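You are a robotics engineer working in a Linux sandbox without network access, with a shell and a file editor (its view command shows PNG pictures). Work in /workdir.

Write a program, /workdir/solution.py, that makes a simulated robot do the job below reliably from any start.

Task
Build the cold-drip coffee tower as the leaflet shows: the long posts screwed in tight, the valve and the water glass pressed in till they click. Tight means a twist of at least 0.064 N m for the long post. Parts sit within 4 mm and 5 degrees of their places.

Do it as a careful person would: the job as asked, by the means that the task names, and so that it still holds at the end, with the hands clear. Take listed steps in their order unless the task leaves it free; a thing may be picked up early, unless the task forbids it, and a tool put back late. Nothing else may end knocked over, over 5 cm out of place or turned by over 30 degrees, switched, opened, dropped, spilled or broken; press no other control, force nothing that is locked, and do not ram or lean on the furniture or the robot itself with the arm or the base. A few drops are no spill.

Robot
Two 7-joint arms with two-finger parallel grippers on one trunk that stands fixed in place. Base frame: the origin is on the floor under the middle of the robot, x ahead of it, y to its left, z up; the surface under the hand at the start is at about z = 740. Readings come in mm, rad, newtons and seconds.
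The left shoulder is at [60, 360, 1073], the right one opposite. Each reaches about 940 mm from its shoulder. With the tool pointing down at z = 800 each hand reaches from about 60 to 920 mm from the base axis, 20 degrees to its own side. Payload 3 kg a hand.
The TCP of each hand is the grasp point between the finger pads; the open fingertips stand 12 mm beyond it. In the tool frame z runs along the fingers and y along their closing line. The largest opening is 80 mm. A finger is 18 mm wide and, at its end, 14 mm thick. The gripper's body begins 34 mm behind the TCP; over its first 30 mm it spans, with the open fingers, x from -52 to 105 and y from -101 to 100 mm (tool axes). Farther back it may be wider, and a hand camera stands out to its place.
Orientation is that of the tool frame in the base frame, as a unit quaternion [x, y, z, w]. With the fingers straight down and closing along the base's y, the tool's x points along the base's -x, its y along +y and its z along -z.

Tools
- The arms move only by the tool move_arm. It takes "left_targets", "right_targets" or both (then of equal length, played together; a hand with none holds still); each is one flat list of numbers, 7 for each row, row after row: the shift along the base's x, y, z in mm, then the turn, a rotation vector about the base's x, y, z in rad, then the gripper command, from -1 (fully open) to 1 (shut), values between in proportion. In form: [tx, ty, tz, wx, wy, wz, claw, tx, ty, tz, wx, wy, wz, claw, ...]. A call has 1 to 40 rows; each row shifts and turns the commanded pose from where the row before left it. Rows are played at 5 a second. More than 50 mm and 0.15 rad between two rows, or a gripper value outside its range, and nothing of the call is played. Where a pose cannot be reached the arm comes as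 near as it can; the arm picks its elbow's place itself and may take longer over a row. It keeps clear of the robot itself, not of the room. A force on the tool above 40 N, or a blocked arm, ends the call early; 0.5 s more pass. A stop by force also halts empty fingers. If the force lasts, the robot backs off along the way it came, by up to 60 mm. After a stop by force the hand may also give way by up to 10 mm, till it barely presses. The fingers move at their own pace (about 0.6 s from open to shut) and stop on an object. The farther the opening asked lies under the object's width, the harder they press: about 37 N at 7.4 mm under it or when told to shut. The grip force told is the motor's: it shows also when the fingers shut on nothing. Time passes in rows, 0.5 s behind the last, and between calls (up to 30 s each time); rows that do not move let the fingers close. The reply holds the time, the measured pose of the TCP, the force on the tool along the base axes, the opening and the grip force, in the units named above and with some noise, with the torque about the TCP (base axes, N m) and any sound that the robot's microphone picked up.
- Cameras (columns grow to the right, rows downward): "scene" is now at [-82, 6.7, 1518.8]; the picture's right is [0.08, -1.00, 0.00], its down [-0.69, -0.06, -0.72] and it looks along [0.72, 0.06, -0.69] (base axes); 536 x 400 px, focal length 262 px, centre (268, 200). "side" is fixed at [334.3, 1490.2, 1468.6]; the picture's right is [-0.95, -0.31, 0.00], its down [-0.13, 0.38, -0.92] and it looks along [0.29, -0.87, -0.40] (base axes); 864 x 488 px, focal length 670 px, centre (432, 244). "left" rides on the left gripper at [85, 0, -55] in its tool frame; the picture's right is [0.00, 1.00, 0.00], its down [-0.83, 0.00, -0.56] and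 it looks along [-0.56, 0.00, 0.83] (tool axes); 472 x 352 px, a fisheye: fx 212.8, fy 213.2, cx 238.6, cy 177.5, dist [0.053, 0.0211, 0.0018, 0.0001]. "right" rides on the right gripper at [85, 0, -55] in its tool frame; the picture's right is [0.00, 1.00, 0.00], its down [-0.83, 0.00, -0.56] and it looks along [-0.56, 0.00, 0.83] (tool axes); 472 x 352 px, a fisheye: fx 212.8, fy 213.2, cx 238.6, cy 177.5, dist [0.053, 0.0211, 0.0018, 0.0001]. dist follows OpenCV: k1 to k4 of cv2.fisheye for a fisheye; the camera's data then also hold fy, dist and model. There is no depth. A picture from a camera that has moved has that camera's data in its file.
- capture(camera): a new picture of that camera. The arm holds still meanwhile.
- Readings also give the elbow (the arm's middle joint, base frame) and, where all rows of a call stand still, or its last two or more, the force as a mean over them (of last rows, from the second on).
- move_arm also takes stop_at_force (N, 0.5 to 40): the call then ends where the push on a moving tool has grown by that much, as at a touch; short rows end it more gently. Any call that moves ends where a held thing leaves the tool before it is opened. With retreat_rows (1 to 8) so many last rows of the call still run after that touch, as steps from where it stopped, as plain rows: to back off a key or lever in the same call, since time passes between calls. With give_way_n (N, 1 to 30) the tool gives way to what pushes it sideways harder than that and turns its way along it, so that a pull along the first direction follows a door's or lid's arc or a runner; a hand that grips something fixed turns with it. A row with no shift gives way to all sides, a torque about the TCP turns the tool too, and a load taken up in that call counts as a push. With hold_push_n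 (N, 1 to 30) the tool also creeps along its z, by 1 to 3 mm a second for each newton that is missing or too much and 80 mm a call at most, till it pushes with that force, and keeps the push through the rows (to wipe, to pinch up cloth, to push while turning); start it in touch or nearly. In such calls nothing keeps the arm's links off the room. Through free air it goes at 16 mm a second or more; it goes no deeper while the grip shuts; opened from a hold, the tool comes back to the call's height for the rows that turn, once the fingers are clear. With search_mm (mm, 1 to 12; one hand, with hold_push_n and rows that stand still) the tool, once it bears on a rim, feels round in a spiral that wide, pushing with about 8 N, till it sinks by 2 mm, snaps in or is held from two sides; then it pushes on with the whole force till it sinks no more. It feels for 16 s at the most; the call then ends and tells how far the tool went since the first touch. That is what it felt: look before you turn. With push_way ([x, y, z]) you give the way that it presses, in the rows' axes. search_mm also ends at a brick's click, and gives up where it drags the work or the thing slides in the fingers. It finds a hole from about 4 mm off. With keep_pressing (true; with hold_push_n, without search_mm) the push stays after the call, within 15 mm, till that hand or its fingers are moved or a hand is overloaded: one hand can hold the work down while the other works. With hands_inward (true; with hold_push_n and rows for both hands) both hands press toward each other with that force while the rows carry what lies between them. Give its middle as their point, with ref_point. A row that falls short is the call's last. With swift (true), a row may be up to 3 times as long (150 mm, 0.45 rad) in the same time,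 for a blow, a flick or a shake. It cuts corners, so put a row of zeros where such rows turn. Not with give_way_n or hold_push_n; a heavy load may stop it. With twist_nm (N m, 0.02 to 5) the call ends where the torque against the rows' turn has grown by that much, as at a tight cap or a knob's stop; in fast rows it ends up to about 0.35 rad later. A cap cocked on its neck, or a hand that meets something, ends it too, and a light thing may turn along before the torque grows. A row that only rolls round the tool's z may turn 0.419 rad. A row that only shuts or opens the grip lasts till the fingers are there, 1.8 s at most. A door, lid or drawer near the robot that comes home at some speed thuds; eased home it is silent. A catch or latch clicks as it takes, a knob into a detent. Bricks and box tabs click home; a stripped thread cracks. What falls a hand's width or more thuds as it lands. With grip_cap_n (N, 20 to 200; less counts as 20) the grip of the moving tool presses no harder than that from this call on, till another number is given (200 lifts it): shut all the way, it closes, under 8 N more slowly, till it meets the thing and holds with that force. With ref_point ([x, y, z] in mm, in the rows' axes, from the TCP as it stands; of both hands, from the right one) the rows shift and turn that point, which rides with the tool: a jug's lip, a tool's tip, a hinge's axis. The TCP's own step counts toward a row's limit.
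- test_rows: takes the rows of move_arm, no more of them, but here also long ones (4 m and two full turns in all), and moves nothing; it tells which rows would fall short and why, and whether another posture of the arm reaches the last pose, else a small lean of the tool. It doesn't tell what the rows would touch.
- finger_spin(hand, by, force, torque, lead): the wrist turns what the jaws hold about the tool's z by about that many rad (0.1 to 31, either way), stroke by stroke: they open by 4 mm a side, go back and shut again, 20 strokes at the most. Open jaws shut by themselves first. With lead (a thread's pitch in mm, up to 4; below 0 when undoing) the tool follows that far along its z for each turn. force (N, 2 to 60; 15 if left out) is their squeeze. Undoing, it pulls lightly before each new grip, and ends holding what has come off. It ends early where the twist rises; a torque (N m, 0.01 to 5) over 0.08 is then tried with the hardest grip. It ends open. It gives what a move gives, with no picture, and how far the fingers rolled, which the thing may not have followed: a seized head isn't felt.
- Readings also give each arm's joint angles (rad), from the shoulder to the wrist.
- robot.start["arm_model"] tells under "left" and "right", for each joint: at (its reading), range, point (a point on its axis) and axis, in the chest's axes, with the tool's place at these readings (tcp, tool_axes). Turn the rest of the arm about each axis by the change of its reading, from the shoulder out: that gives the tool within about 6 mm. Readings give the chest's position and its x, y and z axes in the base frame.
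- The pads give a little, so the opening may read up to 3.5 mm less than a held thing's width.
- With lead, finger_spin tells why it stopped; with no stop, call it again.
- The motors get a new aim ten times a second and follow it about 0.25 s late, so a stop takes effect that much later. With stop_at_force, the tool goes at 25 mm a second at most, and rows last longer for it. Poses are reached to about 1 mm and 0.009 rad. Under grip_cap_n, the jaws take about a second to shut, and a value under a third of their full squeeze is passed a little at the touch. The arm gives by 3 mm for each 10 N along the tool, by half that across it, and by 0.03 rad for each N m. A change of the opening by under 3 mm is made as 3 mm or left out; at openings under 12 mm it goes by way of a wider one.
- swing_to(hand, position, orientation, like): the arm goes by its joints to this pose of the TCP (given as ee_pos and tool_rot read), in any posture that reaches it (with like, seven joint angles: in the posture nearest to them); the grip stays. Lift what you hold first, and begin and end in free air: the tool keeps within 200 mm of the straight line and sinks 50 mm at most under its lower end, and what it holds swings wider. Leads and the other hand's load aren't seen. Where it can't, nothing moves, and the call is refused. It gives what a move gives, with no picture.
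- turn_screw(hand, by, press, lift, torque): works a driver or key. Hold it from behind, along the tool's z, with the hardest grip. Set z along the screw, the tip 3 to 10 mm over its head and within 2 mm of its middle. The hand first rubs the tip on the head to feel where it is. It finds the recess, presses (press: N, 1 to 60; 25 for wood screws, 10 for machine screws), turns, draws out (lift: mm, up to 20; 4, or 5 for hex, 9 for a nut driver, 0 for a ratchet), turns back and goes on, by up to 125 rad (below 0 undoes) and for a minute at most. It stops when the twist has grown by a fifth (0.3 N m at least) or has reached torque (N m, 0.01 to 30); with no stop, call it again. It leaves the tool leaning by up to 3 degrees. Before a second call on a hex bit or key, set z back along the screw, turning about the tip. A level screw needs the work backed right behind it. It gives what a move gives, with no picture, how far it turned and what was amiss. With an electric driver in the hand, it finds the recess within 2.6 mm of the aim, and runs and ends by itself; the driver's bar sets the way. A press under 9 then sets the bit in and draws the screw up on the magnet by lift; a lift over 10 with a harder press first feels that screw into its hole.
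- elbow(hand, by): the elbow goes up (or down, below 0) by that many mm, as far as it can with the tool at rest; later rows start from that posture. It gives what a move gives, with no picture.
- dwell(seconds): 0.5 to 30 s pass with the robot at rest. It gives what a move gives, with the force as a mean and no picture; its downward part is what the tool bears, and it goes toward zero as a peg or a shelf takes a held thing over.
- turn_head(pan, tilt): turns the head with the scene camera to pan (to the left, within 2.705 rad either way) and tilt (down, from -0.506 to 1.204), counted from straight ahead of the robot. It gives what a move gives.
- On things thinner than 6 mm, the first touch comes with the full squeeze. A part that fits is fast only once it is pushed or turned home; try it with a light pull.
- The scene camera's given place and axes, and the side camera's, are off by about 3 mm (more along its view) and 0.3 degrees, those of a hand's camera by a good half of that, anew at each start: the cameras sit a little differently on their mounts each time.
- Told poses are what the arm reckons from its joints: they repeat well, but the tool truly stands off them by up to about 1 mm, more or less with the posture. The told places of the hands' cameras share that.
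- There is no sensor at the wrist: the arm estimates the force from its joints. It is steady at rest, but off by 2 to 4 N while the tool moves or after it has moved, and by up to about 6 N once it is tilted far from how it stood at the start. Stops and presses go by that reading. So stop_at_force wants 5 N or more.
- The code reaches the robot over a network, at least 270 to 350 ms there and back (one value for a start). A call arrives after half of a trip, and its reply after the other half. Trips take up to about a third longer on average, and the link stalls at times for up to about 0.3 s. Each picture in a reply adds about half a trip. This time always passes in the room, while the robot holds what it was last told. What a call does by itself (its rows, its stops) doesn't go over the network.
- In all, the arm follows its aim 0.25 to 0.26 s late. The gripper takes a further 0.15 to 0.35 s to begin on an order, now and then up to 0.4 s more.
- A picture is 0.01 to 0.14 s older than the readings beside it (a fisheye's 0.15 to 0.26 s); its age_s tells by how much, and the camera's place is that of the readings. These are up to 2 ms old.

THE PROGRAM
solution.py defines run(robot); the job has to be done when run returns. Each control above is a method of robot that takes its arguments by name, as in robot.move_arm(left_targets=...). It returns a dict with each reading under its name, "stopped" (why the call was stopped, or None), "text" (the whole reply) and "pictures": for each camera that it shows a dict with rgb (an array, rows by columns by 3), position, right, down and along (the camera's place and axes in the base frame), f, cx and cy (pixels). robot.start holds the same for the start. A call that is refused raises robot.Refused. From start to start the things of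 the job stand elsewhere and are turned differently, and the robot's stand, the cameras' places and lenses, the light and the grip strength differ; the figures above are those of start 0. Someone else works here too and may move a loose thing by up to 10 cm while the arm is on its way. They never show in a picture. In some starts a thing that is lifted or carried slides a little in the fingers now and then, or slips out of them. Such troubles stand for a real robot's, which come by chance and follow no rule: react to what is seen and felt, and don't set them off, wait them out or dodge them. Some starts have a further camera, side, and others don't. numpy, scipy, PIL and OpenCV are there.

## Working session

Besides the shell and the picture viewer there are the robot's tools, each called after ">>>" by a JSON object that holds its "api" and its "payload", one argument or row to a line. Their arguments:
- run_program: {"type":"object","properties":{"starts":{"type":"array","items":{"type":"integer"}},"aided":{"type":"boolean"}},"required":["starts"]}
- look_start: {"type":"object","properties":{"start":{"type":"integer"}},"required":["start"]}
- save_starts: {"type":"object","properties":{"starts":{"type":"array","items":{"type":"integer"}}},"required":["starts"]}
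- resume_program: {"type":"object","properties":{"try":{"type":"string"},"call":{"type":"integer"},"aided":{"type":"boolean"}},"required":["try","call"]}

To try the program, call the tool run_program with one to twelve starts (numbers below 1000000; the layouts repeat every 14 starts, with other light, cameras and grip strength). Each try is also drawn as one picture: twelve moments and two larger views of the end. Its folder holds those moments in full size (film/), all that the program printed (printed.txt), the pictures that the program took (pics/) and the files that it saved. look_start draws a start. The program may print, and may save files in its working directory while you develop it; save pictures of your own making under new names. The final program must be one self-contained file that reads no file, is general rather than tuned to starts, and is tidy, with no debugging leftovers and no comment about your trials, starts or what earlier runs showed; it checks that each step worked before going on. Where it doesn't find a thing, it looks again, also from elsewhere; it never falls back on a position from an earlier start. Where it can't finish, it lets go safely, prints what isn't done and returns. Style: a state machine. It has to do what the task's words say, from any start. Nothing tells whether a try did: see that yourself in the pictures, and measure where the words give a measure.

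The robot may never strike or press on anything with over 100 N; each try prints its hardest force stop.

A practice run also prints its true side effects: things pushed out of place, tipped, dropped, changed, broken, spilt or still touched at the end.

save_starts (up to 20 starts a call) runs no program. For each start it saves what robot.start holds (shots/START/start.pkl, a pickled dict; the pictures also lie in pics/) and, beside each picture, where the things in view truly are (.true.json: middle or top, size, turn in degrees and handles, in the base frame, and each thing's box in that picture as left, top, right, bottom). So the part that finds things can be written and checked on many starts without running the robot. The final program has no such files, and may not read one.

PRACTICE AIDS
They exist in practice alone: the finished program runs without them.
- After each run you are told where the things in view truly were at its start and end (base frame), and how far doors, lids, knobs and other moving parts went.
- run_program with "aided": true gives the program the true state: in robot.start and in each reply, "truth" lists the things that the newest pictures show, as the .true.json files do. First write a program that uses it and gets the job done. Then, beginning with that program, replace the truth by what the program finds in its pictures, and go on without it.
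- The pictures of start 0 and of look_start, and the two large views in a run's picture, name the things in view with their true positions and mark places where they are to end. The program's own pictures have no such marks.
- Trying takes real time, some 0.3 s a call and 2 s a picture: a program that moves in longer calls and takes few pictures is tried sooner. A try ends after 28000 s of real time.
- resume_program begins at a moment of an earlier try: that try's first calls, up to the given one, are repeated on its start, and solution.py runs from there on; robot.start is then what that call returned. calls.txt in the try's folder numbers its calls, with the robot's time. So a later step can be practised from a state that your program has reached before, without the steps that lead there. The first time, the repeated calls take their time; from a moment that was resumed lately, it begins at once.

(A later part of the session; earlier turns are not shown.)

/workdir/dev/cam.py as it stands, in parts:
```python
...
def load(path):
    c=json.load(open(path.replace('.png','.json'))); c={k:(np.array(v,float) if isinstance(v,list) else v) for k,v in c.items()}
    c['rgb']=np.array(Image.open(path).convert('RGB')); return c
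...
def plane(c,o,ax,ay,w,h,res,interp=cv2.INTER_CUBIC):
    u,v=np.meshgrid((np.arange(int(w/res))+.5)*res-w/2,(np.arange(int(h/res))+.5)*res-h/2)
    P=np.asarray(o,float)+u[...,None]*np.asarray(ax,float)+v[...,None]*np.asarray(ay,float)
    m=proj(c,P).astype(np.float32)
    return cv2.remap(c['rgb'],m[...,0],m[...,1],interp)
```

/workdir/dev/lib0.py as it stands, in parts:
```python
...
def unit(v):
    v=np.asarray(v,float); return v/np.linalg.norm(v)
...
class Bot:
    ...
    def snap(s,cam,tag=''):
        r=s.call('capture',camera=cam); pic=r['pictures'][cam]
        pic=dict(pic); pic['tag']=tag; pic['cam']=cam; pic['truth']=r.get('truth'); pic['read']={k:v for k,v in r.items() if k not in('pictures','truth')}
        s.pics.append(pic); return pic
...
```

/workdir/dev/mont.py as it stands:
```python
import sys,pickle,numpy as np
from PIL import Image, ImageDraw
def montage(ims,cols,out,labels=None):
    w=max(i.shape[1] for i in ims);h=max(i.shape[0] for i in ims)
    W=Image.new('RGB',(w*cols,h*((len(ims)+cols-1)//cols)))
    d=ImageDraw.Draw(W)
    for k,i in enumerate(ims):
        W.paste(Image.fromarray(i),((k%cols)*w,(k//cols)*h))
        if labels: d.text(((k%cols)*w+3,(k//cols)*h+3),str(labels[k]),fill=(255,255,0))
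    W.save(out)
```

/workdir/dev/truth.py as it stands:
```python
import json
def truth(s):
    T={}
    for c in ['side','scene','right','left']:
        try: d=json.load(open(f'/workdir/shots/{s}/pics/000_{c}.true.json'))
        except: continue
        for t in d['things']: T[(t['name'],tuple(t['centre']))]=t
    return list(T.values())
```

>>> {"api": "run_program", "payload": {
  "starts": [0,1,2,3,4,5,6,7,8,9,10,11]
}}

```text
start 0: the program ran to its end; ended at 13 s after 11 calls; force stops 0; side effects: none; picture: runs/006_start0/film.png
truly, at the start (base frame, mm): tower base middle [706.0, 111.0, 749.0], turned -90.0 degrees; cup shelf middle [816.0, 497.0, 773.0], turned -85.0 degrees; top shelf middle [785.0, -235.0, 774.0], turned -90.0 degrees; short post middle [776.0, 354.0, 795.0], turned -85.0 degrees; short post middle [831.0, 359.0, 795.0], turned -85.0 degrees; short post middle [886.0, 364.0, 795.0], turned -85.0 degrees; coffee flask middle [640.0, -36.0, 782.0], turned 27.0 degrees; grounds cup middle [640.0, -183.0, 785.0], turned -90.0 degrees; drip screen middle [609.0, -334.0, 764.0], turned 106.0 degrees; walnut lid middle [652.0, 259.0, 754.0], turned 118.0 degrees; long post middle [692.0, 542.0, 819.0], turned -85.0 degrees; long post middle [697.0, 483.0, 819.0], turned -85.0 degrees; long post middle [702.0, 423.0, 819.0], turned -85.0 degrees; drip valve middle [710.0, -11.0, 752.0], turned 164.0 degrees; water glass middle [783.0, -8.0, 771.0], turned 104.0 degrees; glassware board middle [730.0, -188.0, 769.0], turned -90.0 degrees
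truly, at the end (base frame, mm): tower base middle [706.0, 111.0, 749.0], turned -90.0 degrees; cup shelf middle [816.0, 497.0, 773.0], turned -85.0 degrees; top shelf middle [785.0, -235.0, 774.0], turned -90.0 degrees; short post middle [776.0, 354.0, 795.0], turned -85.0 degrees; short post middle [831.0, 359.0, 795.0], turned -85.0 degrees; short post middle [886.0, 364.0, 795.0], turned -85.0 degrees; coffee flask middle [640.0, -36.0, 782.0], turned 27.0 degrees; grounds cup middle [640.0, -183.0, 785.0], turned -90.0 degrees; drip screen middle [609.0, -334.0, 764.0], turned 106.0 degrees; walnut lid middle [652.0, 259.0, 754.0], turned 118.0 degrees; long post middle [692.0, 542.0, 819.0], turned -85.0 degrees; long post middle [697.0, 483.0, 819.0], turned -85.0 degrees; long post middle [702.0, 423.0, 819.0], turned -85.0 degrees; drip valve middle [710.0, -11.0, 752.0], turned 164.0 degrees; water glass middle [783.0, -8.0, 771.0], turned 104.0 degrees; glassware board middle [730.0, -188.0, 769.0], turned -90.0 degrees
real 1798643747.788604 13.963397026062012

start 1: the program ran to its end; ended at 13 s after 11 calls; force stops 0; side effects: none; picture: runs/006_start1/film.png
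truly, at the start (base frame, mm): tower base middle [734.0, 75.0, 749.0], turned -100.0 degrees; cup shelf middle [768.0, 442.0, 773.0], turned -85.0 degrees; top shelf middle [766.0, -318.0, 774.0], turned -90.0 degrees; short post middle [729.0, 299.0, 795.0], turned -85.0 degrees; short post middle [784.0, 304.0, 795.0], turned -85.0 degrees; short post middle [838.0, 309.0, 795.0], turned -85.0 degrees; coffee flask middle [654.0, -169.0, 786.0], turned 83.0 degrees; grounds cup middle [618.0, -439.0, 773.0], turned 69.0 degrees; drip screen middle [592.0, -339.0, 767.0], turned 87.0 degrees; walnut lid middle [648.0, 226.0, 760.0], turned 112.0 degrees; long post middle [643.0, 487.0, 819.0], turned -85.0 degrees; long post middle [649.0, 428.0, 819.0], turned -85.0 degrees; long post middle [654.0, 368.0, 819.0], turned -85.0 degrees; drip valve middle [774.0, -62.0, 752.0], turned -172.0 degrees; water glass middle [923.0, -144.0, 769.0], turned -33.0 degrees; post board middle [733.0, 390.0, 754.0], turned -85.0 degrees
truly, at the end (base frame, mm): tower base middle [734.0, 75.0, 749.0], turned -100.0 degrees; cup shelf middle [768.0, 442.0, 773.0], turned -85.0 degrees; top shelf middle [766.0, -318.0, 774.0], turned -90.0 degrees; short post middle [729.0, 299.0, 795.0], turned -85.0 degrees; short post middle [784.0, 304.0, 795.0], turned -85.0 degrees; short post middle [838.0, 309.0, 795.0], turned -85.0 degrees; coffee flask middle [654.0, -169.0, 786.0], turned 83.0 degrees; grounds cup middle [618.0, -439.0, 773.0], turned 69.0 degrees; drip screen middle [592.0, -339.0, 767.0], turned 87.0 degrees; walnut lid middle [648.0, 226.0, 760.0], turned 112.0 degrees; long post middle [643.0, 487.0, 819.0], turned -85.0 degrees; long post middle [649.0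, 428.0, 819.0], turned -85.0 degrees; long post middle [654.0, 368.0, 819.0], turned -85.0 degrees; drip valve middle [774.0, -62.0, 752.0], turned -172.0 degrees; water glass middle [923.0, -144.0, 769.0], turned -33.0 degrees; post board middle [733.0, 390.0, 754.0], turned -85.0 degrees
real 1798643769.732672 13.719014883041382

start 2: the program ran to its end; ended at 12 s after 11 calls; force stops 0; side effects: none; picture: runs/006_start2/film.png
truly, at the start (base frame, mm): tower base middle [777.0, 51.0, 749.0], turned -70.0 degrees; cup shelf middle [850.0, 377.0, 773.0], turned -88.0 degrees; top shelf middle [871.0, -324.0, 774.0], turned -85.0 degrees; short post middle [802.0, 237.0, 795.0], turned -88.0 degrees; short post middle [857.0, 239.0, 795.0], turned -88.0 degrees; short post middle [912.0, 240.0, 795.0], turned -88.0 degrees; coffee flask middle [722.0, -136.0, 782.0], turned 94.0 degrees; grounds cup middle [625.0, -263.0, 767.0], turned 101.0 degrees; drip screen middle [738.0, -436.0, 764.0], turned -19.0 degrees; walnut lid middle [745.0, 204.0, 764.0], turned 99.0 degrees; long post middle [729.0, 430.0, 819.0], turned -88.0 degrees; long post middle [730.0, 370.0, 819.0], turned -88.0 degrees; long post middle [732.0, 310.0, 819.0], turned -88.0 degrees; drip valve middle [899.0, -224.0, 762.0], turned -110.0 degrees; water glass middle [792.0, -117.0, 771.0], turned 66.0 degrees; glassware board middle [812.0, -282.0, 769.0], turned -85.0 degrees
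truly, at the end (base frame, mm): tower base middle [777.0, 51.0, 749.0], turned -70.0 degrees; cup shelf middle [850.0, 377.0, 773.0], turned -88.0 degrees; top shelf middle [871.0, -324.0, 774.0], turned -85.0 degrees; short post middle [802.0, 237.0, 795.0], turned -88.0 degrees; short post middle [857.0, 239.0, 795.0], turned -88.0 degrees; short post middle [912.0, 240.0, 795.0], turned -88.0 degrees; coffee flask middle [722.0, -136.0, 782.0], turned 94.0 degrees; grounds cup middle [625.0, -263.0, 767.0], turned 101.0 degrees; drip screen middle [738.0, -436.0, 764.0], turned -19.0 degrees; walnut lid middle [745.0, 204.0, 764.0], turned 99.0 degrees; long post middle [729.0, 430.0, 819.0], turned -88.0 degrees; long post middle [730.0, 370.0, 819.0], turned -88.0 degrees; long post middle [732.0, 310.0, 819.0], turned -88.0 degrees; drip valve middle [899.0, -224.0, 762.0], turned -110.0 degrees; water glass middle [792.0, -117.0, 771.0], turned 66.0 degrees; glassware board middle [812.0, -282.0, 769.0], turned -85.0 degrees
real 1798643792.1455657 12.300161600112915

start 3: the program ran to its end; ended at 14 s after 11 calls; force stops 0; side effects: none; picture: runs/006_start3/film.png
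truly, at the start (base frame, mm): tower base middle [735.0, 122.0, 749.0], turned -102.0 degrees; cup shelf middle [812.0, 469.0, 773.0], turned -93.0 degrees; top shelf middle [802.0, -226.0, 774.0], turned -92.0 degrees; short post middle [754.0, 333.0, 795.0], turned -93.0 degrees; short post middle [809.0, 330.0, 795.0], turned -93.0 degrees; short post middle [863.0, 328.0, 795.0], turned -93.0 degrees; coffee flask middle [599.0, -23.0, 782.0], turned 166.0 degrees; grounds cup middle [620.0, -234.0, 783.0], turned 85.0 degrees; drip screen middle [661.0, -365.0, 757.0], turned 74.0 degrees; walnut lid middle [889.0, 264.0, 760.0], turned -26.0 degrees; long post middle [694.0, 530.0, 819.0], turned -93.0 degrees; long post middle [692.0, 470.0, 819.0], turned -93.0 degrees; long post middle [689.0, 411.0, 819.0], turned -93.0 degrees; drip valve middle [577.0, 120.0, 752.0], turned -148.0 degrees; water glass middle [810.0, -47.0, 779.0], turned -75.0 degrees; glassware board middle [748.0, -177.0, 769.0], turned -92.0 degrees
truly, at the end (base frame, mm): tower base middle [735.0, 122.0, 749.0], turned -102.0 degrees; cup shelf middle [812.0, 469.0, 773.0], turned -93.0 degrees; top shelf middle [802.0, -226.0, 774.0], turned -92.0 degrees; short post middle [754.0, 333.0, 795.0], turned -93.0 degrees; short post middle [809.0, 330.0, 795.0], turned -93.0 degrees; short post middle [863.0, 328.0, 795.0], turned -93.0 degrees; coffee flask middle [599.0, -23.0, 782.0], turned 166.0 degrees; grounds cup middle [620.0, -234.0, 783.0], turned 85.0 degrees; drip screen middle [661.0, -365.0, 757.0], turned 74.0 degrees; walnut lid middle [889.0, 264.0, 760.0], turned -26.0 degrees; long post middle [694.0, 530.0, 819.0], turned -93.0 degrees; long post middle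 [692.0, 470.0, 819.0], turned -93.0 degrees; long post middle [689.0, 411.0, 819.0], turned -93.0 degrees; drip valve middle [577.0, 120.0, 752.0], turned -148.0 degrees; water glass middle [810.0, -47.0, 779.0], turned -75.0 degrees; glassware board middle [748.0, -177.0, 769.0], turned -92.0 degrees
real 1798643769.814807 15.08083963394165

start 4: the program ran to its end; ended at 15 s after 11 calls; force stops 0; side effects: none; picture: runs/006_start4/film.png
truly, at the start (base frame, mm): tower base middle [728.0, 60.0, 749.0], turned -72.0 degrees; cup shelf middle [795.0, 406.0, 773.0], turned -105.0 degrees; top shelf middle [777.0, -297.0, 774.0], turned -94.0 degrees; short post middle [708.0, 286.0, 795.0], turned -105.0 degrees; short post middle [761.0, 272.0, 795.0], turned -105.0 degrees; short post middle [814.0, 257.0, 795.0], turned -105.0 degrees; coffee flask middle [604.0, -113.0, 786.0], turned 139.0 degrees; grounds cup middle [636.0, -235.0, 785.0], turned -94.0 degrees; drip screen middle [560.0, -306.0, 761.0], turned -23.0 degrees; walnut lid middle [756.0, 210.0, 760.0], turned -10.0 degrees; long post middle [694.0, 492.0, 819.0], turned -105.0 degrees; long post middle [678.0, 435.0, 819.0], turned -105.0 degrees; long post middle [662.0, 377.0, 819.0], turned -105.0 degrees; drip valve middle [559.0, 29.0, 752.0], turned 146.0 degrees; water glass middle [906.0, -176.0, 769.0], turned -87.0 degrees; glassware board middle [726.0, -246.0, 769.0], turned -94.0 degrees
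truly, at the end (base frame, mm): tower base middle [728.0, 60.0, 749.0], turned -72.0 degrees; cup shelf middle [795.0, 406.0, 773.0], turned -105.0 degrees; top shelf middle [777.0, -297.0, 774.0], turned -94.0 degrees; short post middle [708.0, 286.0, 795.0], turned -105.0 degrees; short post middle [761.0, 272.0, 795.0], turned -105.0 degrees; short post middle [814.0, 257.0, 795.0], turned -105.0 degrees; coffee flask middle [604.0, -113.0, 786.0], turned 139.0 degrees; grounds cup middle [636.0, -235.0, 785.0], turned -94.0 degrees; drip screen middle [560.0, -306.0, 761.0], turned -23.0 degrees; walnut lid middle [756.0, 210.0, 760.0], turned -10.0 degrees; long post middle [694.0, 492.0, 819.0], turned -105.0 degrees; long post middle [678.0, 435.0, 819.0], turned -105.0 degrees; long post middle [662.0, 377.0, 819.0], turned -105.0 degrees; drip valve middle [559.0, 29.0, 752.0], turned 146.0 degrees; water glass middle [906.0, -176.0, 769.0], turned -87.0 degrees; glassware board middle [726.0, -246.0, 769.0], turned -94.0 degrees
real 1798643769.1182985 15.198488712310791

start 5: the program ran to its end; ended at 12 s after 11 calls; force stops 0; side effects: none; picture: runs/006_start5/film.png
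truly, at the start (base frame, mm): tower base middle [706.0, 3.0, 749.0], turned -67.0 degrees; cup shelf middle [800.0, 376.0, 773.0], turned -89.0 degrees; top shelf middle [805.0, -372.0, 774.0], turned -110.0 degrees; short post middle [750.0, 237.0, 795.0], turned -89.0 degrees; short post middle [805.0, 238.0, 795.0], turned -89.0 degrees; short post middle [860.0, 239.0, 795.0], turned -89.0 degrees; coffee flask middle [697.0, -160.0, 786.0], turned -97.0 degrees; grounds cup middle [687.0, -273.0, 785.0], turned -110.0 degrees; drip screen middle [643.0, -333.0, 767.0], turned -74.0 degrees; walnut lid middle [602.0, 164.0, 754.0], turned -115.0 degrees; long post middle [679.0, 431.0, 819.0], turned -89.0 degrees; long post middle [680.0, 371.0, 819.0], turned -89.0 degrees; long post middle [681.0, 311.0, 819.0], turned -89.0 degrees; drip valve middle [828.0, -235.0, 762.0], turned 56.0 degrees; water glass middle [897.0, -151.0, 771.0], turned -32.0 degrees; post board middle [761.0, 327.0, 754.0], turned -89.0 degrees
truly, at the end (base frame, mm): tower base middle [706.0, 3.0, 749.0], turned -67.0 degrees; cup shelf middle [800.0, 376.0, 773.0], turned -89.0 degrees; top shelf middle [805.0, -372.0, 774.0], turned -110.0 degrees; short post middle [750.0, 237.0, 795.0], turned -89.0 degrees; short post middle [805.0, 238.0, 795.0], turned -89.0 degrees; short post middle [860.0, 239.0, 795.0], turned -89.0 degrees; coffee flask middle [697.0, -160.0, 786.0], turned -97.0 degrees; grounds cup middle [687.0, -273.0, 785.0], turned -110.0 degrees; drip screen middle [643.0, -333.0, 767.0], turned -74.0 degrees; walnut lid middle [602.0, 164.0, 754.0], turned -115.0 degrees; long post middle [679.0, 431.0, 819.0], turned -89.0 degrees; long post middle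 [680.0, 371.0, 819.0], turned -89.0 degrees; long post middle [681.0, 311.0, 819.0], turned -89.0 degrees; drip valve middle [828.0, -235.0, 762.0], turned 56.0 degrees; water glass middle [897.0, -151.0, 771.0], turned -32.0 degrees; post board middle [761.0, 327.0, 754.0], turned -89.0 degrees
real 1798643791.859881 12.800025701522827

start 6: the program ran to its end; ended at 13 s after 11 calls; force stops 0; side effects: none; picture: runs/006_start6/film.png
truly, at the start (base frame, mm): tower base middle [739.0, 76.0, 749.0], turned -83.0 degrees; cup shelf middle [794.0, 425.0, 773.0], turned -91.0 degrees; top shelf middle [810.0, -261.0, 774.0], turned -82.0 degrees; short post middle [740.0, 287.0, 795.0], turned -91.0 degrees; short post middle [795.0, 286.0, 795.0], turned -91.0 degrees; short post middle [850.0, 286.0, 795.0], turned -91.0 degrees; coffee flask middle [582.0, 2.0, 776.0], turned -103.0 degrees; grounds cup middle [659.0, -230.0, 785.0], turned -82.0 degrees; drip screen middle [686.0, -294.0, 767.0], turned -159.0 degrees; walnut lid middle [624.0, 223.0, 760.0], turned -40.0 degrees; long post middle [675.0, 483.0, 819.0], turned -91.0 degrees; long post middle [674.0, 423.0, 819.0], turned -91.0 degrees; long post middle [673.0, 363.0, 819.0], turned -91.0 degrees; drip valve middle [623.0, -81.0, 754.0], turned 173.0 degrees; water glass middle [780.0, -134.0, 779.0], turned 25.0 degrees; post board middle [753.0, 377.0, 754.0], turned -91.0 degrees
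truly, at the end (base frame, mm): tower base middle [739.0, 76.0, 749.0], turned -83.0 degrees; cup shelf middle [794.0, 425.0, 773.0], turned -91.0 degrees; top shelf middle [810.0, -261.0, 774.0], turned -82.0 degrees; short post middle [740.0, 287.0, 795.0], turned -91.0 degrees; short post middle [795.0, 286.0, 795.0], turned -91.0 degrees; short post middle [850.0, 286.0, 795.0], turned -91.0 degrees; coffee flask middle [582.0, 2.0, 776.0], turned -103.0 degrees; grounds cup middle [659.0, -230.0, 785.0], turned -82.0 degrees; drip screen middle [686.0, -294.0, 767.0], turned -159.0 degrees; walnut lid middle [624.0, 223.0, 760.0], turned -40.0 degrees; long post middle [675.0, 483.0, 819.0], turned -91.0 degrees; long post middle [674.0, 423.0, 819.0], turned -91.0 degrees; long post middle [673.0, 363.0, 819.0], turned -91.0 degrees; drip valve middle [623.0, -81.0, 754.0], turned 173.0 degrees; water glass middle [780.0, -134.0, 779.0], turned 25.0 degrees; glassware board middle [748.0, -222.0, 769.0], turned -82.0 degrees
real 1798643747.6230314 13.682364702224731

start 7: the program ran to its end; ended at 13 s after 11 calls; force stops 0; side effects: none; picture: runs/006_start7/film.png
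truly, at the start (base frame, mm): tower base middle [728.0, 77.0, 749.0], turned -80.0 degrees; cup shelf middle [802.0, 433.0, 773.0], turned -86.0 degrees; top shelf middle [821.0, -306.0, 774.0], turned -97.0 degrees; short post middle [761.0, 291.0, 795.0], turned -86.0 degrees; short post middle [816.0, 295.0, 795.0], turned -86.0 degrees; short post middle [870.0, 299.0, 795.0], turned -86.0 degrees; coffee flask middle [627.0, -137.0, 782.0], turned -22.0 degrees; grounds cup middle [661.0, -403.0, 773.0], turned 23.0 degrees; drip screen middle [612.0, -209.0, 757.0], turned 160.0 degrees; walnut lid middle [887.0, 237.0, 760.0], turned -164.0 degrees; long post middle [679.0, 480.0, 819.0], turned -86.0 degrees; long post middle [683.0, 420.0, 819.0], turned -86.0 degrees; long post middle [687.0, 361.0, 819.0], turned -86.0 degrees; drip valve middle [594.0, 56.0, 752.0], turned 136.0 degrees; water glass middle [911.0, 77.0, 769.0], turned -116.0 degrees; post board middle [766.0, 381.0, 754.0], turned -86.0 degrees
truly, at the end (base frame, mm): tower base middle [728.0, 77.0, 749.0], turned -80.0 degrees; cup shelf middle [802.0, 433.0, 773.0], turned -86.0 degrees; top shelf middle [821.0, -306.0, 774.0], turned -97.0 degrees; short post middle [761.0, 291.0, 795.0], turned -86.0 degrees; short post middle [816.0, 295.0, 795.0], turned -86.0 degrees; short post middle [870.0, 299.0, 795.0], turned -86.0 degrees; coffee flask middle [627.0, -137.0, 782.0], turned -22.0 degrees; grounds cup middle [661.0, -403.0, 773.0], turned 23.0 degrees; drip screen middle [612.0, -209.0, 757.0], turned 160.0 degrees; walnut lid middle [887.0, 237.0, 760.0], turned -164.0 degrees; long post middle [679.0, 480.0, 819.0], turned -86.0 degrees; long post middle [683.0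, 420.0, 819.0], turned -86.0 degrees; long post middle [687.0, 361.0, 819.0], turned -86.0 degrees; drip valve middle [594.0, 56.0, 752.0], turned 136.0 degrees; water glass middle [911.0, 77.0, 769.0], turned -116.0 degrees; post board middle [766.0, 381.0, 754.0], turned -86.0 degrees
real 1798643770.0753794 13.960195779800415

start 8: the program ran to its end; ended at 14 s after 11 calls; force stops 0; side effects: none; picture: runs/006_start8/film.png
truly, at the start (base frame, mm): tower base middle [737.0, -3.0, 749.0], turned -90.0 degrees; cup shelf middle [803.0, 386.0, 773.0], turned -90.0 degrees; top shelf middle [806.0, -372.0, 774.0], turned -102.0 degrees; short post middle [751.0, 247.0, 795.0], turned -90.0 degrees; short post middle [806.0, 247.0, 795.0], turned -90.0 degrees; short post middle [861.0, 247.0, 795.0], turned -90.0 degrees; coffee flask middle [672.0, -202.0, 786.0], turned -34.0 degrees; grounds cup middle [676.0, -290.0, 785.0], turned -102.0 degrees; drip screen middle [615.0, -343.0, 767.0], turned -99.0 degrees; walnut lid middle [630.0, 232.0, 764.0], turned -141.0 degrees; long post middle [683.0, 442.0, 819.0], turned -90.0 degrees; long post middle [683.0, 382.0, 819.0], turned -90.0 degrees; long post middle [683.0, 322.0, 819.0], turned -90.0 degrees; drip valve middle [616.0, -106.0, 752.0], turned 36.0 degrees; water glass middle [915.0, -232.0, 779.0], turned -163.0 degrees; post board middle [763.0, 337.0, 754.0], turned -90.0 degrees
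truly, at the end (base frame, mm): tower base middle [737.0, -3.0, 749.0], turned -90.0 degrees; cup shelf middle [803.0, 386.0, 773.0], turned -90.0 degrees; top shelf middle [806.0, -372.0, 774.0], turned -102.0 degrees; short post middle [751.0, 247.0, 795.0], turned -90.0 degrees; short post middle [806.0, 247.0, 795.0], turned -90.0 degrees; short post middle [861.0, 247.0, 795.0], turned -90.0 degrees; coffee flask middle [672.0, -202.0, 786.0], turned -34.0 degrees; grounds cup middle [676.0, -290.0, 785.0], turned -102.0 degrees; drip screen middle [615.0, -343.0, 767.0], turned -99.0 degrees; walnut lid middle [630.0, 232.0, 764.0], turned -141.0 degrees; long post middle [683.0, 442.0, 819.0], turned -90.0 degrees; long post middle [683.0, 382.0, 819.0], turned -90.0 degrees; long post middle [683.0, 322.0, 819.0], turned -90.0 degrees; drip valve middle [616.0, -106.0, 752.0], turned 36.0 degrees; water glass middle [915.0, -232.0, 779.0], turned -163.0 degrees; post board middle [763.0, 337.0, 754.0], turned -90.0 degrees
real 1798643748.2021947 14.50199031829834

start 9: the program ran to its end; ended at 15 s after 11 calls; force stops 0; side effects: none; picture: runs/006_start9/film.png
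truly, at the start (base frame, mm): tower base middle [746.0, 101.0, 749.0], turned -72.0 degrees; cup shelf middle [797.0, 415.0, 773.0], turned -92.0 degrees; top shelf middle [832.0, -278.0, 774.0], turned -82.0 degrees; short post middle [741.0, 278.0, 795.0], turned -92.0 degrees; short post middle [796.0, 277.0, 795.0], turned -92.0 degrees; short post middle [851.0, 275.0, 795.0], turned -92.0 degrees; coffee flask middle [660.0, -149.0, 786.0], turned -91.0 degrees; grounds cup middle [577.0, -289.0, 766.0], turned 82.0 degrees; drip screen middle [637.0, -376.0, 763.0], turned -22.0 degrees; walnut lid middle [591.0, 211.0, 754.0], turned 118.0 degrees; long post middle [679.0, 476.0, 819.0], turned -92.0 degrees; long post middle [677.0, 416.0, 819.0], turned -92.0 degrees; long post middle [675.0, 356.0, 819.0], turned -92.0 degrees; drip valve middle [561.0, -35.0, 752.0], turned -166.0 degrees; water glass middle [873.0, -113.0, 779.0], turned 11.0 degrees; glassware board middle [771.0, -239.0, 769.0], turned -82.0 degrees
truly, at the end (base frame, mm): tower base middle [746.0, 101.0, 749.0], turned -72.0 degrees; cup shelf middle [797.0, 415.0, 773.0], turned -92.0 degrees; top shelf middle [832.0, -278.0, 774.0], turned -82.0 degrees; short post middle [741.0, 278.0, 795.0], turned -92.0 degrees; short post middle [796.0, 277.0, 795.0], turned -92.0 degrees; short post middle [851.0, 275.0, 795.0], turned -92.0 degrees; coffee flask middle [660.0, -149.0, 786.0], turned -91.0 degrees; grounds cup middle [577.0, -289.0, 766.0], turned 82.0 degrees; drip screen middle [637.0, -376.0, 763.0], turned -22.0 degrees; walnut lid middle [591.0, 211.0, 754.0], turned 118.0 degrees; long post middle [679.0, 476.0, 819.0], turned -92.0 degrees; long post middle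 [677.0, 416.0, 819.0], turned -92.0 degrees; long post middle [675.0, 356.0, 819.0], turned -92.0 degrees; drip valve middle [561.0, -35.0, 752.0], turned -166.0 degrees; water glass middle [873.0, -113.0, 779.0], turned 11.0 degrees; post board middle [756.0, 368.0, 754.0], turned -92.0 degrees
real 1798643746.658133 15.902158975601196

start 10: the program ran to its end; ended at 14 s after 11 calls; force stops 0; side effects: none; picture: runs/006_start10/film.png
truly, at the start (base frame, mm): tower base middle [690.0, 67.0, 749.0], turned -97.0 degrees; cup shelf middle [759.0, 438.0, 773.0], turned -88.0 degrees; top shelf middle [822.0, -308.0, 774.0], turned -93.0 degrees; short post middle [712.0, 298.0, 795.0], turned -88.0 degrees; short post middle [767.0, 300.0, 795.0], turned -88.0 degrees; short post middle [822.0, 302.0, 795.0], turned -88.0 degrees; coffee flask middle [903.0, -154.0, 786.0], turned -131.0 degrees; grounds cup middle [571.0, -225.0, 766.0], turned 92.0 degrees; drip screen middle [603.0, -379.0, 762.0], turned -140.0 degrees; walnut lid middle [592.0, 202.0, 754.0], turned -92.0 degrees; long post middle [637.0, 491.0, 819.0], turned -88.0 degrees; long post middle [639.0, 431.0, 819.0], turned -88.0 degrees; long post middle [641.0, 371.0, 819.0], turned -88.0 degrees; drip valve middle [812.0, -174.0, 762.0], turned 30.0 degrees; water glass middle [639.0, -84.0, 769.0], turned 170.0 degrees; glassware board middle [769.0, -258.0, 769.0], turned -93.0 degrees
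truly, at the end (base frame, mm): tower base middle [690.0, 67.0, 749.0], turned -97.0 degrees; cup shelf middle [759.0, 438.0, 773.0], turned -88.0 degrees; top shelf middle [822.0, -308.0, 774.0], turned -93.0 degrees; short post middle [712.0, 298.0, 795.0], turned -88.0 degrees; short post middle [767.0, 300.0, 795.0], turned -88.0 degrees; short post middle [822.0, 302.0, 795.0], turned -88.0 degrees; coffee flask middle [903.0, -154.0, 786.0], turned -131.0 degrees; grounds cup middle [571.0, -225.0, 766.0], turned 92.0 degrees; drip screen middle [603.0, -379.0, 762.0], turned -140.0 degrees; walnut lid middle [592.0, 202.0, 754.0], turned -92.0 degrees; long post middle [637.0, 491.0, 819.0], turned -88.0 degrees; long post middle [639.0, 431.0, 819.0], turned -88.0 degrees; long post middle [641.0, 371.0, 819.0], turned -88.0 degrees; drip valve middle [812.0, -174.0, 762.0], turned 30.0 degrees; water glass middle [639.0, -84.0, 769.0], turned 170.0 degrees; post board middle [721.0, 388.0, 754.0], turned -88.0 degrees
real 1798643791.9952257 13.932608366012573

start 11: the program ran to its end; ended at 12 s after 11 calls; force stops 0; side effects: none; picture: runs/006_start11/film.png
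truly, at the start (base frame, mm): tower base middle [734.0, -13.0, 749.0], turned -74.0 degrees; cup shelf middle [805.0, 375.0, 773.0], turned -88.0 degrees; top shelf middle [820.0, -343.0, 774.0], turned -76.0 degrees; short post middle [757.0, 235.0, 795.0], turned -88.0 degrees; short post middle [812.0, 237.0, 795.0], turned -88.0 degrees; short post middle [867.0, 238.0, 795.0], turned -88.0 degrees; coffee flask middle [591.0, -180.0, 779.0], turned -112.0 degrees; grounds cup middle [676.0, -410.0, 783.0], turned -87.0 degrees; drip screen middle [680.0, -492.0, 757.0], turned 166.0 degrees; walnut lid middle [720.0, 166.0, 759.0], turned 101.0 degrees; long post middle [683.0, 428.0, 819.0], turned -88.0 degrees; long post middle [685.0, 368.0, 819.0], turned -88.0 degrees; long post middle [687.0, 308.0, 819.0], turned -88.0 degrees; drip valve middle [707.0, -120.0, 751.0], turned -57.0 degrees; water glass middle [862.0, -202.0, 778.0], turned -36.0 degrees; glassware board middle [755.0, -311.0, 769.0], turned -76.0 degrees
truly, at the end (base frame, mm): tower base middle [734.0, -13.0, 749.0], turned -74.0 degrees; cup shelf middle [805.0, 375.0, 773.0], turned -88.0 degrees; top shelf middle [820.0, -343.0, 774.0], turned -76.0 degrees; short post middle [757.0, 235.0, 795.0], turned -88.0 degrees; short post middle [812.0, 237.0, 795.0], turned -88.0 degrees; short post middle [867.0, 238.0, 795.0], turned -88.0 degrees; coffee flask middle [591.0, -180.0, 779.0], turned -112.0 degrees; grounds cup middle [676.0, -410.0, 783.0], turned -87.0 degrees; drip screen middle [680.0, -492.0, 757.0], turned 166.0 degrees; walnut lid middle [720.0, 166.0, 759.0], turned 101.0 degrees; long post middle [683.0, 428.0, 819.0], turned -88.0 degrees; long post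 middle [685.0, 368.0, 819.0], turned -88.0 degrees; long post middle [687.0, 308.0, 819.0], turned -88.0 degrees; drip valve middle [707.0, -120.0, 751.0], turned -57.0 degrees; water glass middle [862.0, -202.0, 778.0], turned -36.0 degrees; post board middle [766.0, 325.0, 754.0], turned -88.0 degrees
real 1798643791.0129113 12.26136565208435
```

```bash
cd /workdir; grep -h real runs/*/printed.txt | tail -12
```

```text
real 1798643747.788604 13.963397026062012
real 1798643769.732672 13.719014883041382
real 1798643791.9952257 13.932608366012573
real 1798643791.0129113 12.26136565208435
real 1798643792.1455657 12.300161600112915
real 1798643769.814807 15.08083963394165
real 1798643769.1182985 15.198488712310791
real 1798643791.859881 12.800025701522827
real 1798643747.6230314 13.682364702224731
real 1798643770.0753794 13.960195779800415
real 1798643748.2021947 14.50199031829834
real 1798643746.658133 15.902158975601196
```

```bash
cd /workdir
cat > dev/kin.py <<'EOF'
def turn(axis, angle):
    """Rotation matrices about one unit axis, for an array of angles."""
    k = np.array([[0, -axis[2], axis[1]], [axis[2], 0, -axis[0]], [-axis[1], axis[0], 0]])
    angle = np.asarray(angle, float)[..., None, None]
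    return np.eye(3) + np.sin(angle) * k + (1 - np.cos(angle)) * (k @ k)


def mul(R, v):
    return (R @ np.asarray(v, float)[..., None])[..., 0]


def angle_about(axis, u, v):
    """The turn about axis that takes u towards v."""
    return np.arctan2(np.cross(u, v) @ axis, (u * v).sum(-1) - (u @ axis) * (v @ axis))


def two_turns(a, b, u, v, sign):
    """Angles with turn(a) turn(b) u = v, and whether there are any."""
    c, n = a @ b, np.cross(a, b)
    x = (c * (u @ b) - v @ a) / (c * c - 1)
    y = (c * (v @ a) - u @ b) / (c * c - 1)
    rest = ((u * u).sum(-1) - x * x - y * y - 2 * x * y * c) / (n @ n)
    mid = x[..., None] * a + y[..., None] * b + (sign * np.sqrt(np.maximum(rest, 0)))[..., None] * n
    return angle_about(a, mid, v), angle_about(b, u, mid), rest >= 0


class Arm:
    """Kinematics of one arm: a ball shoulder, an elbow, a two-axis wrist and the tool's roll."""

    def __init__(self, model, chest, chest_axes):
        C = np.array(chest_axes, float).T
        self.at = np.array(model['at'])
        self.low, self.high = np.array(model['range']).T
        self.point = np.array(model['point']) @ C.T + chest
        self.axis = np.array([unit(a) for a in model['axis']]) @ C.T
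        self.tcp = C @ model['tcp'] + chest
        self.tool = Rot.from_matrix(C @ np.array(model['tool_axes']).T).as_matrix()
        self.shoulder = self.point[0]

    def forward(self, q):
        """TCP, tool axes and the joints' points for joint angles (..., 7)."""
        q = np.asarray(q, float) - self.at
        R, t, points = np.eye(3), np.zeros(q.shape[:-1] + (3,)), []
        for i in range(7):
            points.append(mul(R, self.point[i]) + t)
            R = R @ turn(self.axis[i], q[..., i])
            t = points[-1] - mul(R, self.point[i])
        return mul(R, self.tcp) + t, R @ self.tool, np.stack(points, -2)

    def inverse(self, p, R, rolls):
        """Joint angles (..., n, 7) for poses (...) at each of the last joint's angles; nan where none."""
        ax, pt, s, w = self.axis, self.point, self.shoulder, self.point[4]
        rolls = np.asarray(rolls, float)
        branch = np.array([[1, 1], [1, -1], [-1, 1], [-1, -1]]).repeat(rolls.shape[-1], 0)
        d7 = np.tile(rolls, 4) - self.at[6]
        G = (R @ self.tool.T)[..., None, :, :]
        R6 = G @ turn(ax[6], -d7)
        flange = p[..., None, :] + mul(G, pt[6] - self.tcp)
        wrist = flange + mul(R6, w - pt[6])
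        u, v = w - pt[3], s - pt[3]
        cos = (u @ u + v @ v - ((wrist - s) ** 2).sum(-1)) / (2 * norm(u) * norm(v))
        bend = angle_about(ax[3], u, v)
        d4 = bend - np.sign(bend) * np.arccos(np.clip(cos, -1, 1))
        R4 = turn(ax[3], d4)
        back = pt[3] + mul(R4.swapaxes(-1, -2), v) - w
        d5, d6, ok5 = two_turns(ax[4], ax[5], mul(R6.swapaxes(-1, -2), s - wrist), back, branch[:, 0])
        R3 = R6 @ (R4 @ turn(ax[4], d5) @ turn(ax[5], d6)).swapaxes(-1, -2)
        upper = mul(R3, ax[2])
        d1, d2, ok1 = two_turns(ax[0], ax[1], np.broadcast_to(ax[2], upper.shape), upper, branch[:, 1])
        d3 = angle_about(ax[2], ax[1], mul((turn(ax[0], d1) @ turn(ax[1], d2)).swapaxes(-1, -2) @ R3, ax[1]))
        q = np.stack(np.broadcast_arrays(d1, d2, d3, d4, d5, d6, d7), -1) + self.at
        mid = (self.low + self.high) / 2
        q = (q - mid + np.pi) % (2 * np.pi) - np.pi + mid
        ok = (np.abs(cos) <= 1) & ok5 & ok1 & (q > self.low).all(-1) & (q < self.high).all(-1)
        return np.where(ok[..., None], q, np.nan)
EOF
cat > dev/t_kin.py <<'EOF'
import sys,pickle,time; sys.path.insert(0,'dev')
import numpy as np
from numpy.linalg import norm
from lib0 import *
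exec(open('dev/kin.py').read())
st=pickle.load(open('shots/0/start.pkl','rb'))
A={h:Arm(st['arm_model'][h],np.array(st['chest position']),st['chest axes']) for h in('left','right')}
P=pickle.load(open('runs/003_start0/pics.pkl','rb'))
for p in P[::3]:
    h=p['cam']; r=p['read']; q=np.array(r[h+'_joint angles']); a=A[h]
    t,R,pts=a.forward(q)
    Q=a.inverse(t,R,[q[6]])
    print(h,np.round(t-r[h+'_ee_pos'],1),np.round(np.nanmin(np.abs(Q-q).max(-1)),4),np.isfinite(Q[:,0]), round(norm(pts[4]-pts[0]),1))
t0=time.time(); Q=a.inverse(np.tile(t,(500,1)),np.tile(R,(500,1,1)),np.linspace(-3.6,2,57)); print(Q.shape,time.time()-t0)
EOF
python3 dev/t_kin.py
```

```text
Traceback (most recent call last):
  File "/workdir/dev/t_kin.py", line 10, in <module>
    h=p['cam']; r=p['read']; q=np.array(r[h+'_joint angles']); a=A[h]
                                        ~^^^^^^^^^^^^^^^^^^^
KeyError: 'right_joint angles'
```

```bash
cd /workdir; sed -i "s/pic\['read'\]={k:v for k,v in r.items() if k not in('pictures','truth')}/pic['read']={k:v for k,v in s.last.items() if k not in('pictures','truth','arm_model')}/" dev/lib0.py
python3 - <<'EOF'
s=open('dev/t_kin.py').read()
i=s.index("P=pickle"); 
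s=s[:i]+'''
for h,q,pos in [('left',[-0.503, 0.616, 0.44, 1.829, -0.36, 0.773, 0.124],[702.8, 423.9, 861.0]),('left',[-0.405, 0.75, 0.792, 1.813, -0.674, 0.876, -2.433],[673.8, 168.0, 860.9]),('right',[1.524, 0.911, -0.927, 2.271, -0.089, -0.29, 1.11],[591,-36,834]),('right',[0.52, 1.316, 0.113, 0.504, -0.051, 1.381, 0.394],[730,66.6,847.4]),('left',[-1.185, 0.461, 0.915, 2.602, -0.017, -0.571, -0.468],[604,483,933])]:
    q=np.array(q); a=A[h]
    t,R,pts=a.forward(q)
    Q=a.inverse(t,R,[q[6]])
    print(h,np.round(t-pos,1),np.round(np.nanmin(np.abs(Q-q).max(-1)),4),np.isfinite(Q[:,0]), round(norm(pts[4]-pts[0]),1))
t0=time.time(); Q=a.inverse(np.tile(t,(500,1)),np.tile(R,(500,1,1)),np.linspace(-3.6,2,57)); print(Q.shape,time.time()-t0)
'''
open('dev/t_kin.py','w').write(s)
EOF
python3 dev/t_kin.py
```

```text
left [ 0.6 -0.2 -0.1] 0.0001 [ True  True False False] 560.5
left [ 0.2  0.6 -0.1] 0.0001 [ True  True False False] 564.0
right [0.2 0.5 0.1] 0.0001 [False False  True  True] 449.0
right [0.6 0.8 0.5] 0.0 [False False False  True] 719.2
left [ 0.2  0.1 -0.8] 0.0001 [ True  True False False] 351.8
(500, 228, 7) 0.21900105476379395
```

```bash
cd /workdir; python3 - <<'EOF'
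import sys; sys.path.insert(0,'dev')
from cam import *; from mont import *
ims=[]
for s in (3,6,9):
    P=pickle.load(open(f'runs/006_start{s}/pics.pkl','rb'))
    for i in (0,4,6,3):
        ims.append(plane(P[i],[800,0,745],[0,-1,0],[-1,0,0],1400,700,1.65,cv2.INTER_LINEAR))
montage(ims[:8],2,'v/a.png')
EOF
```

```text
(no output)
```

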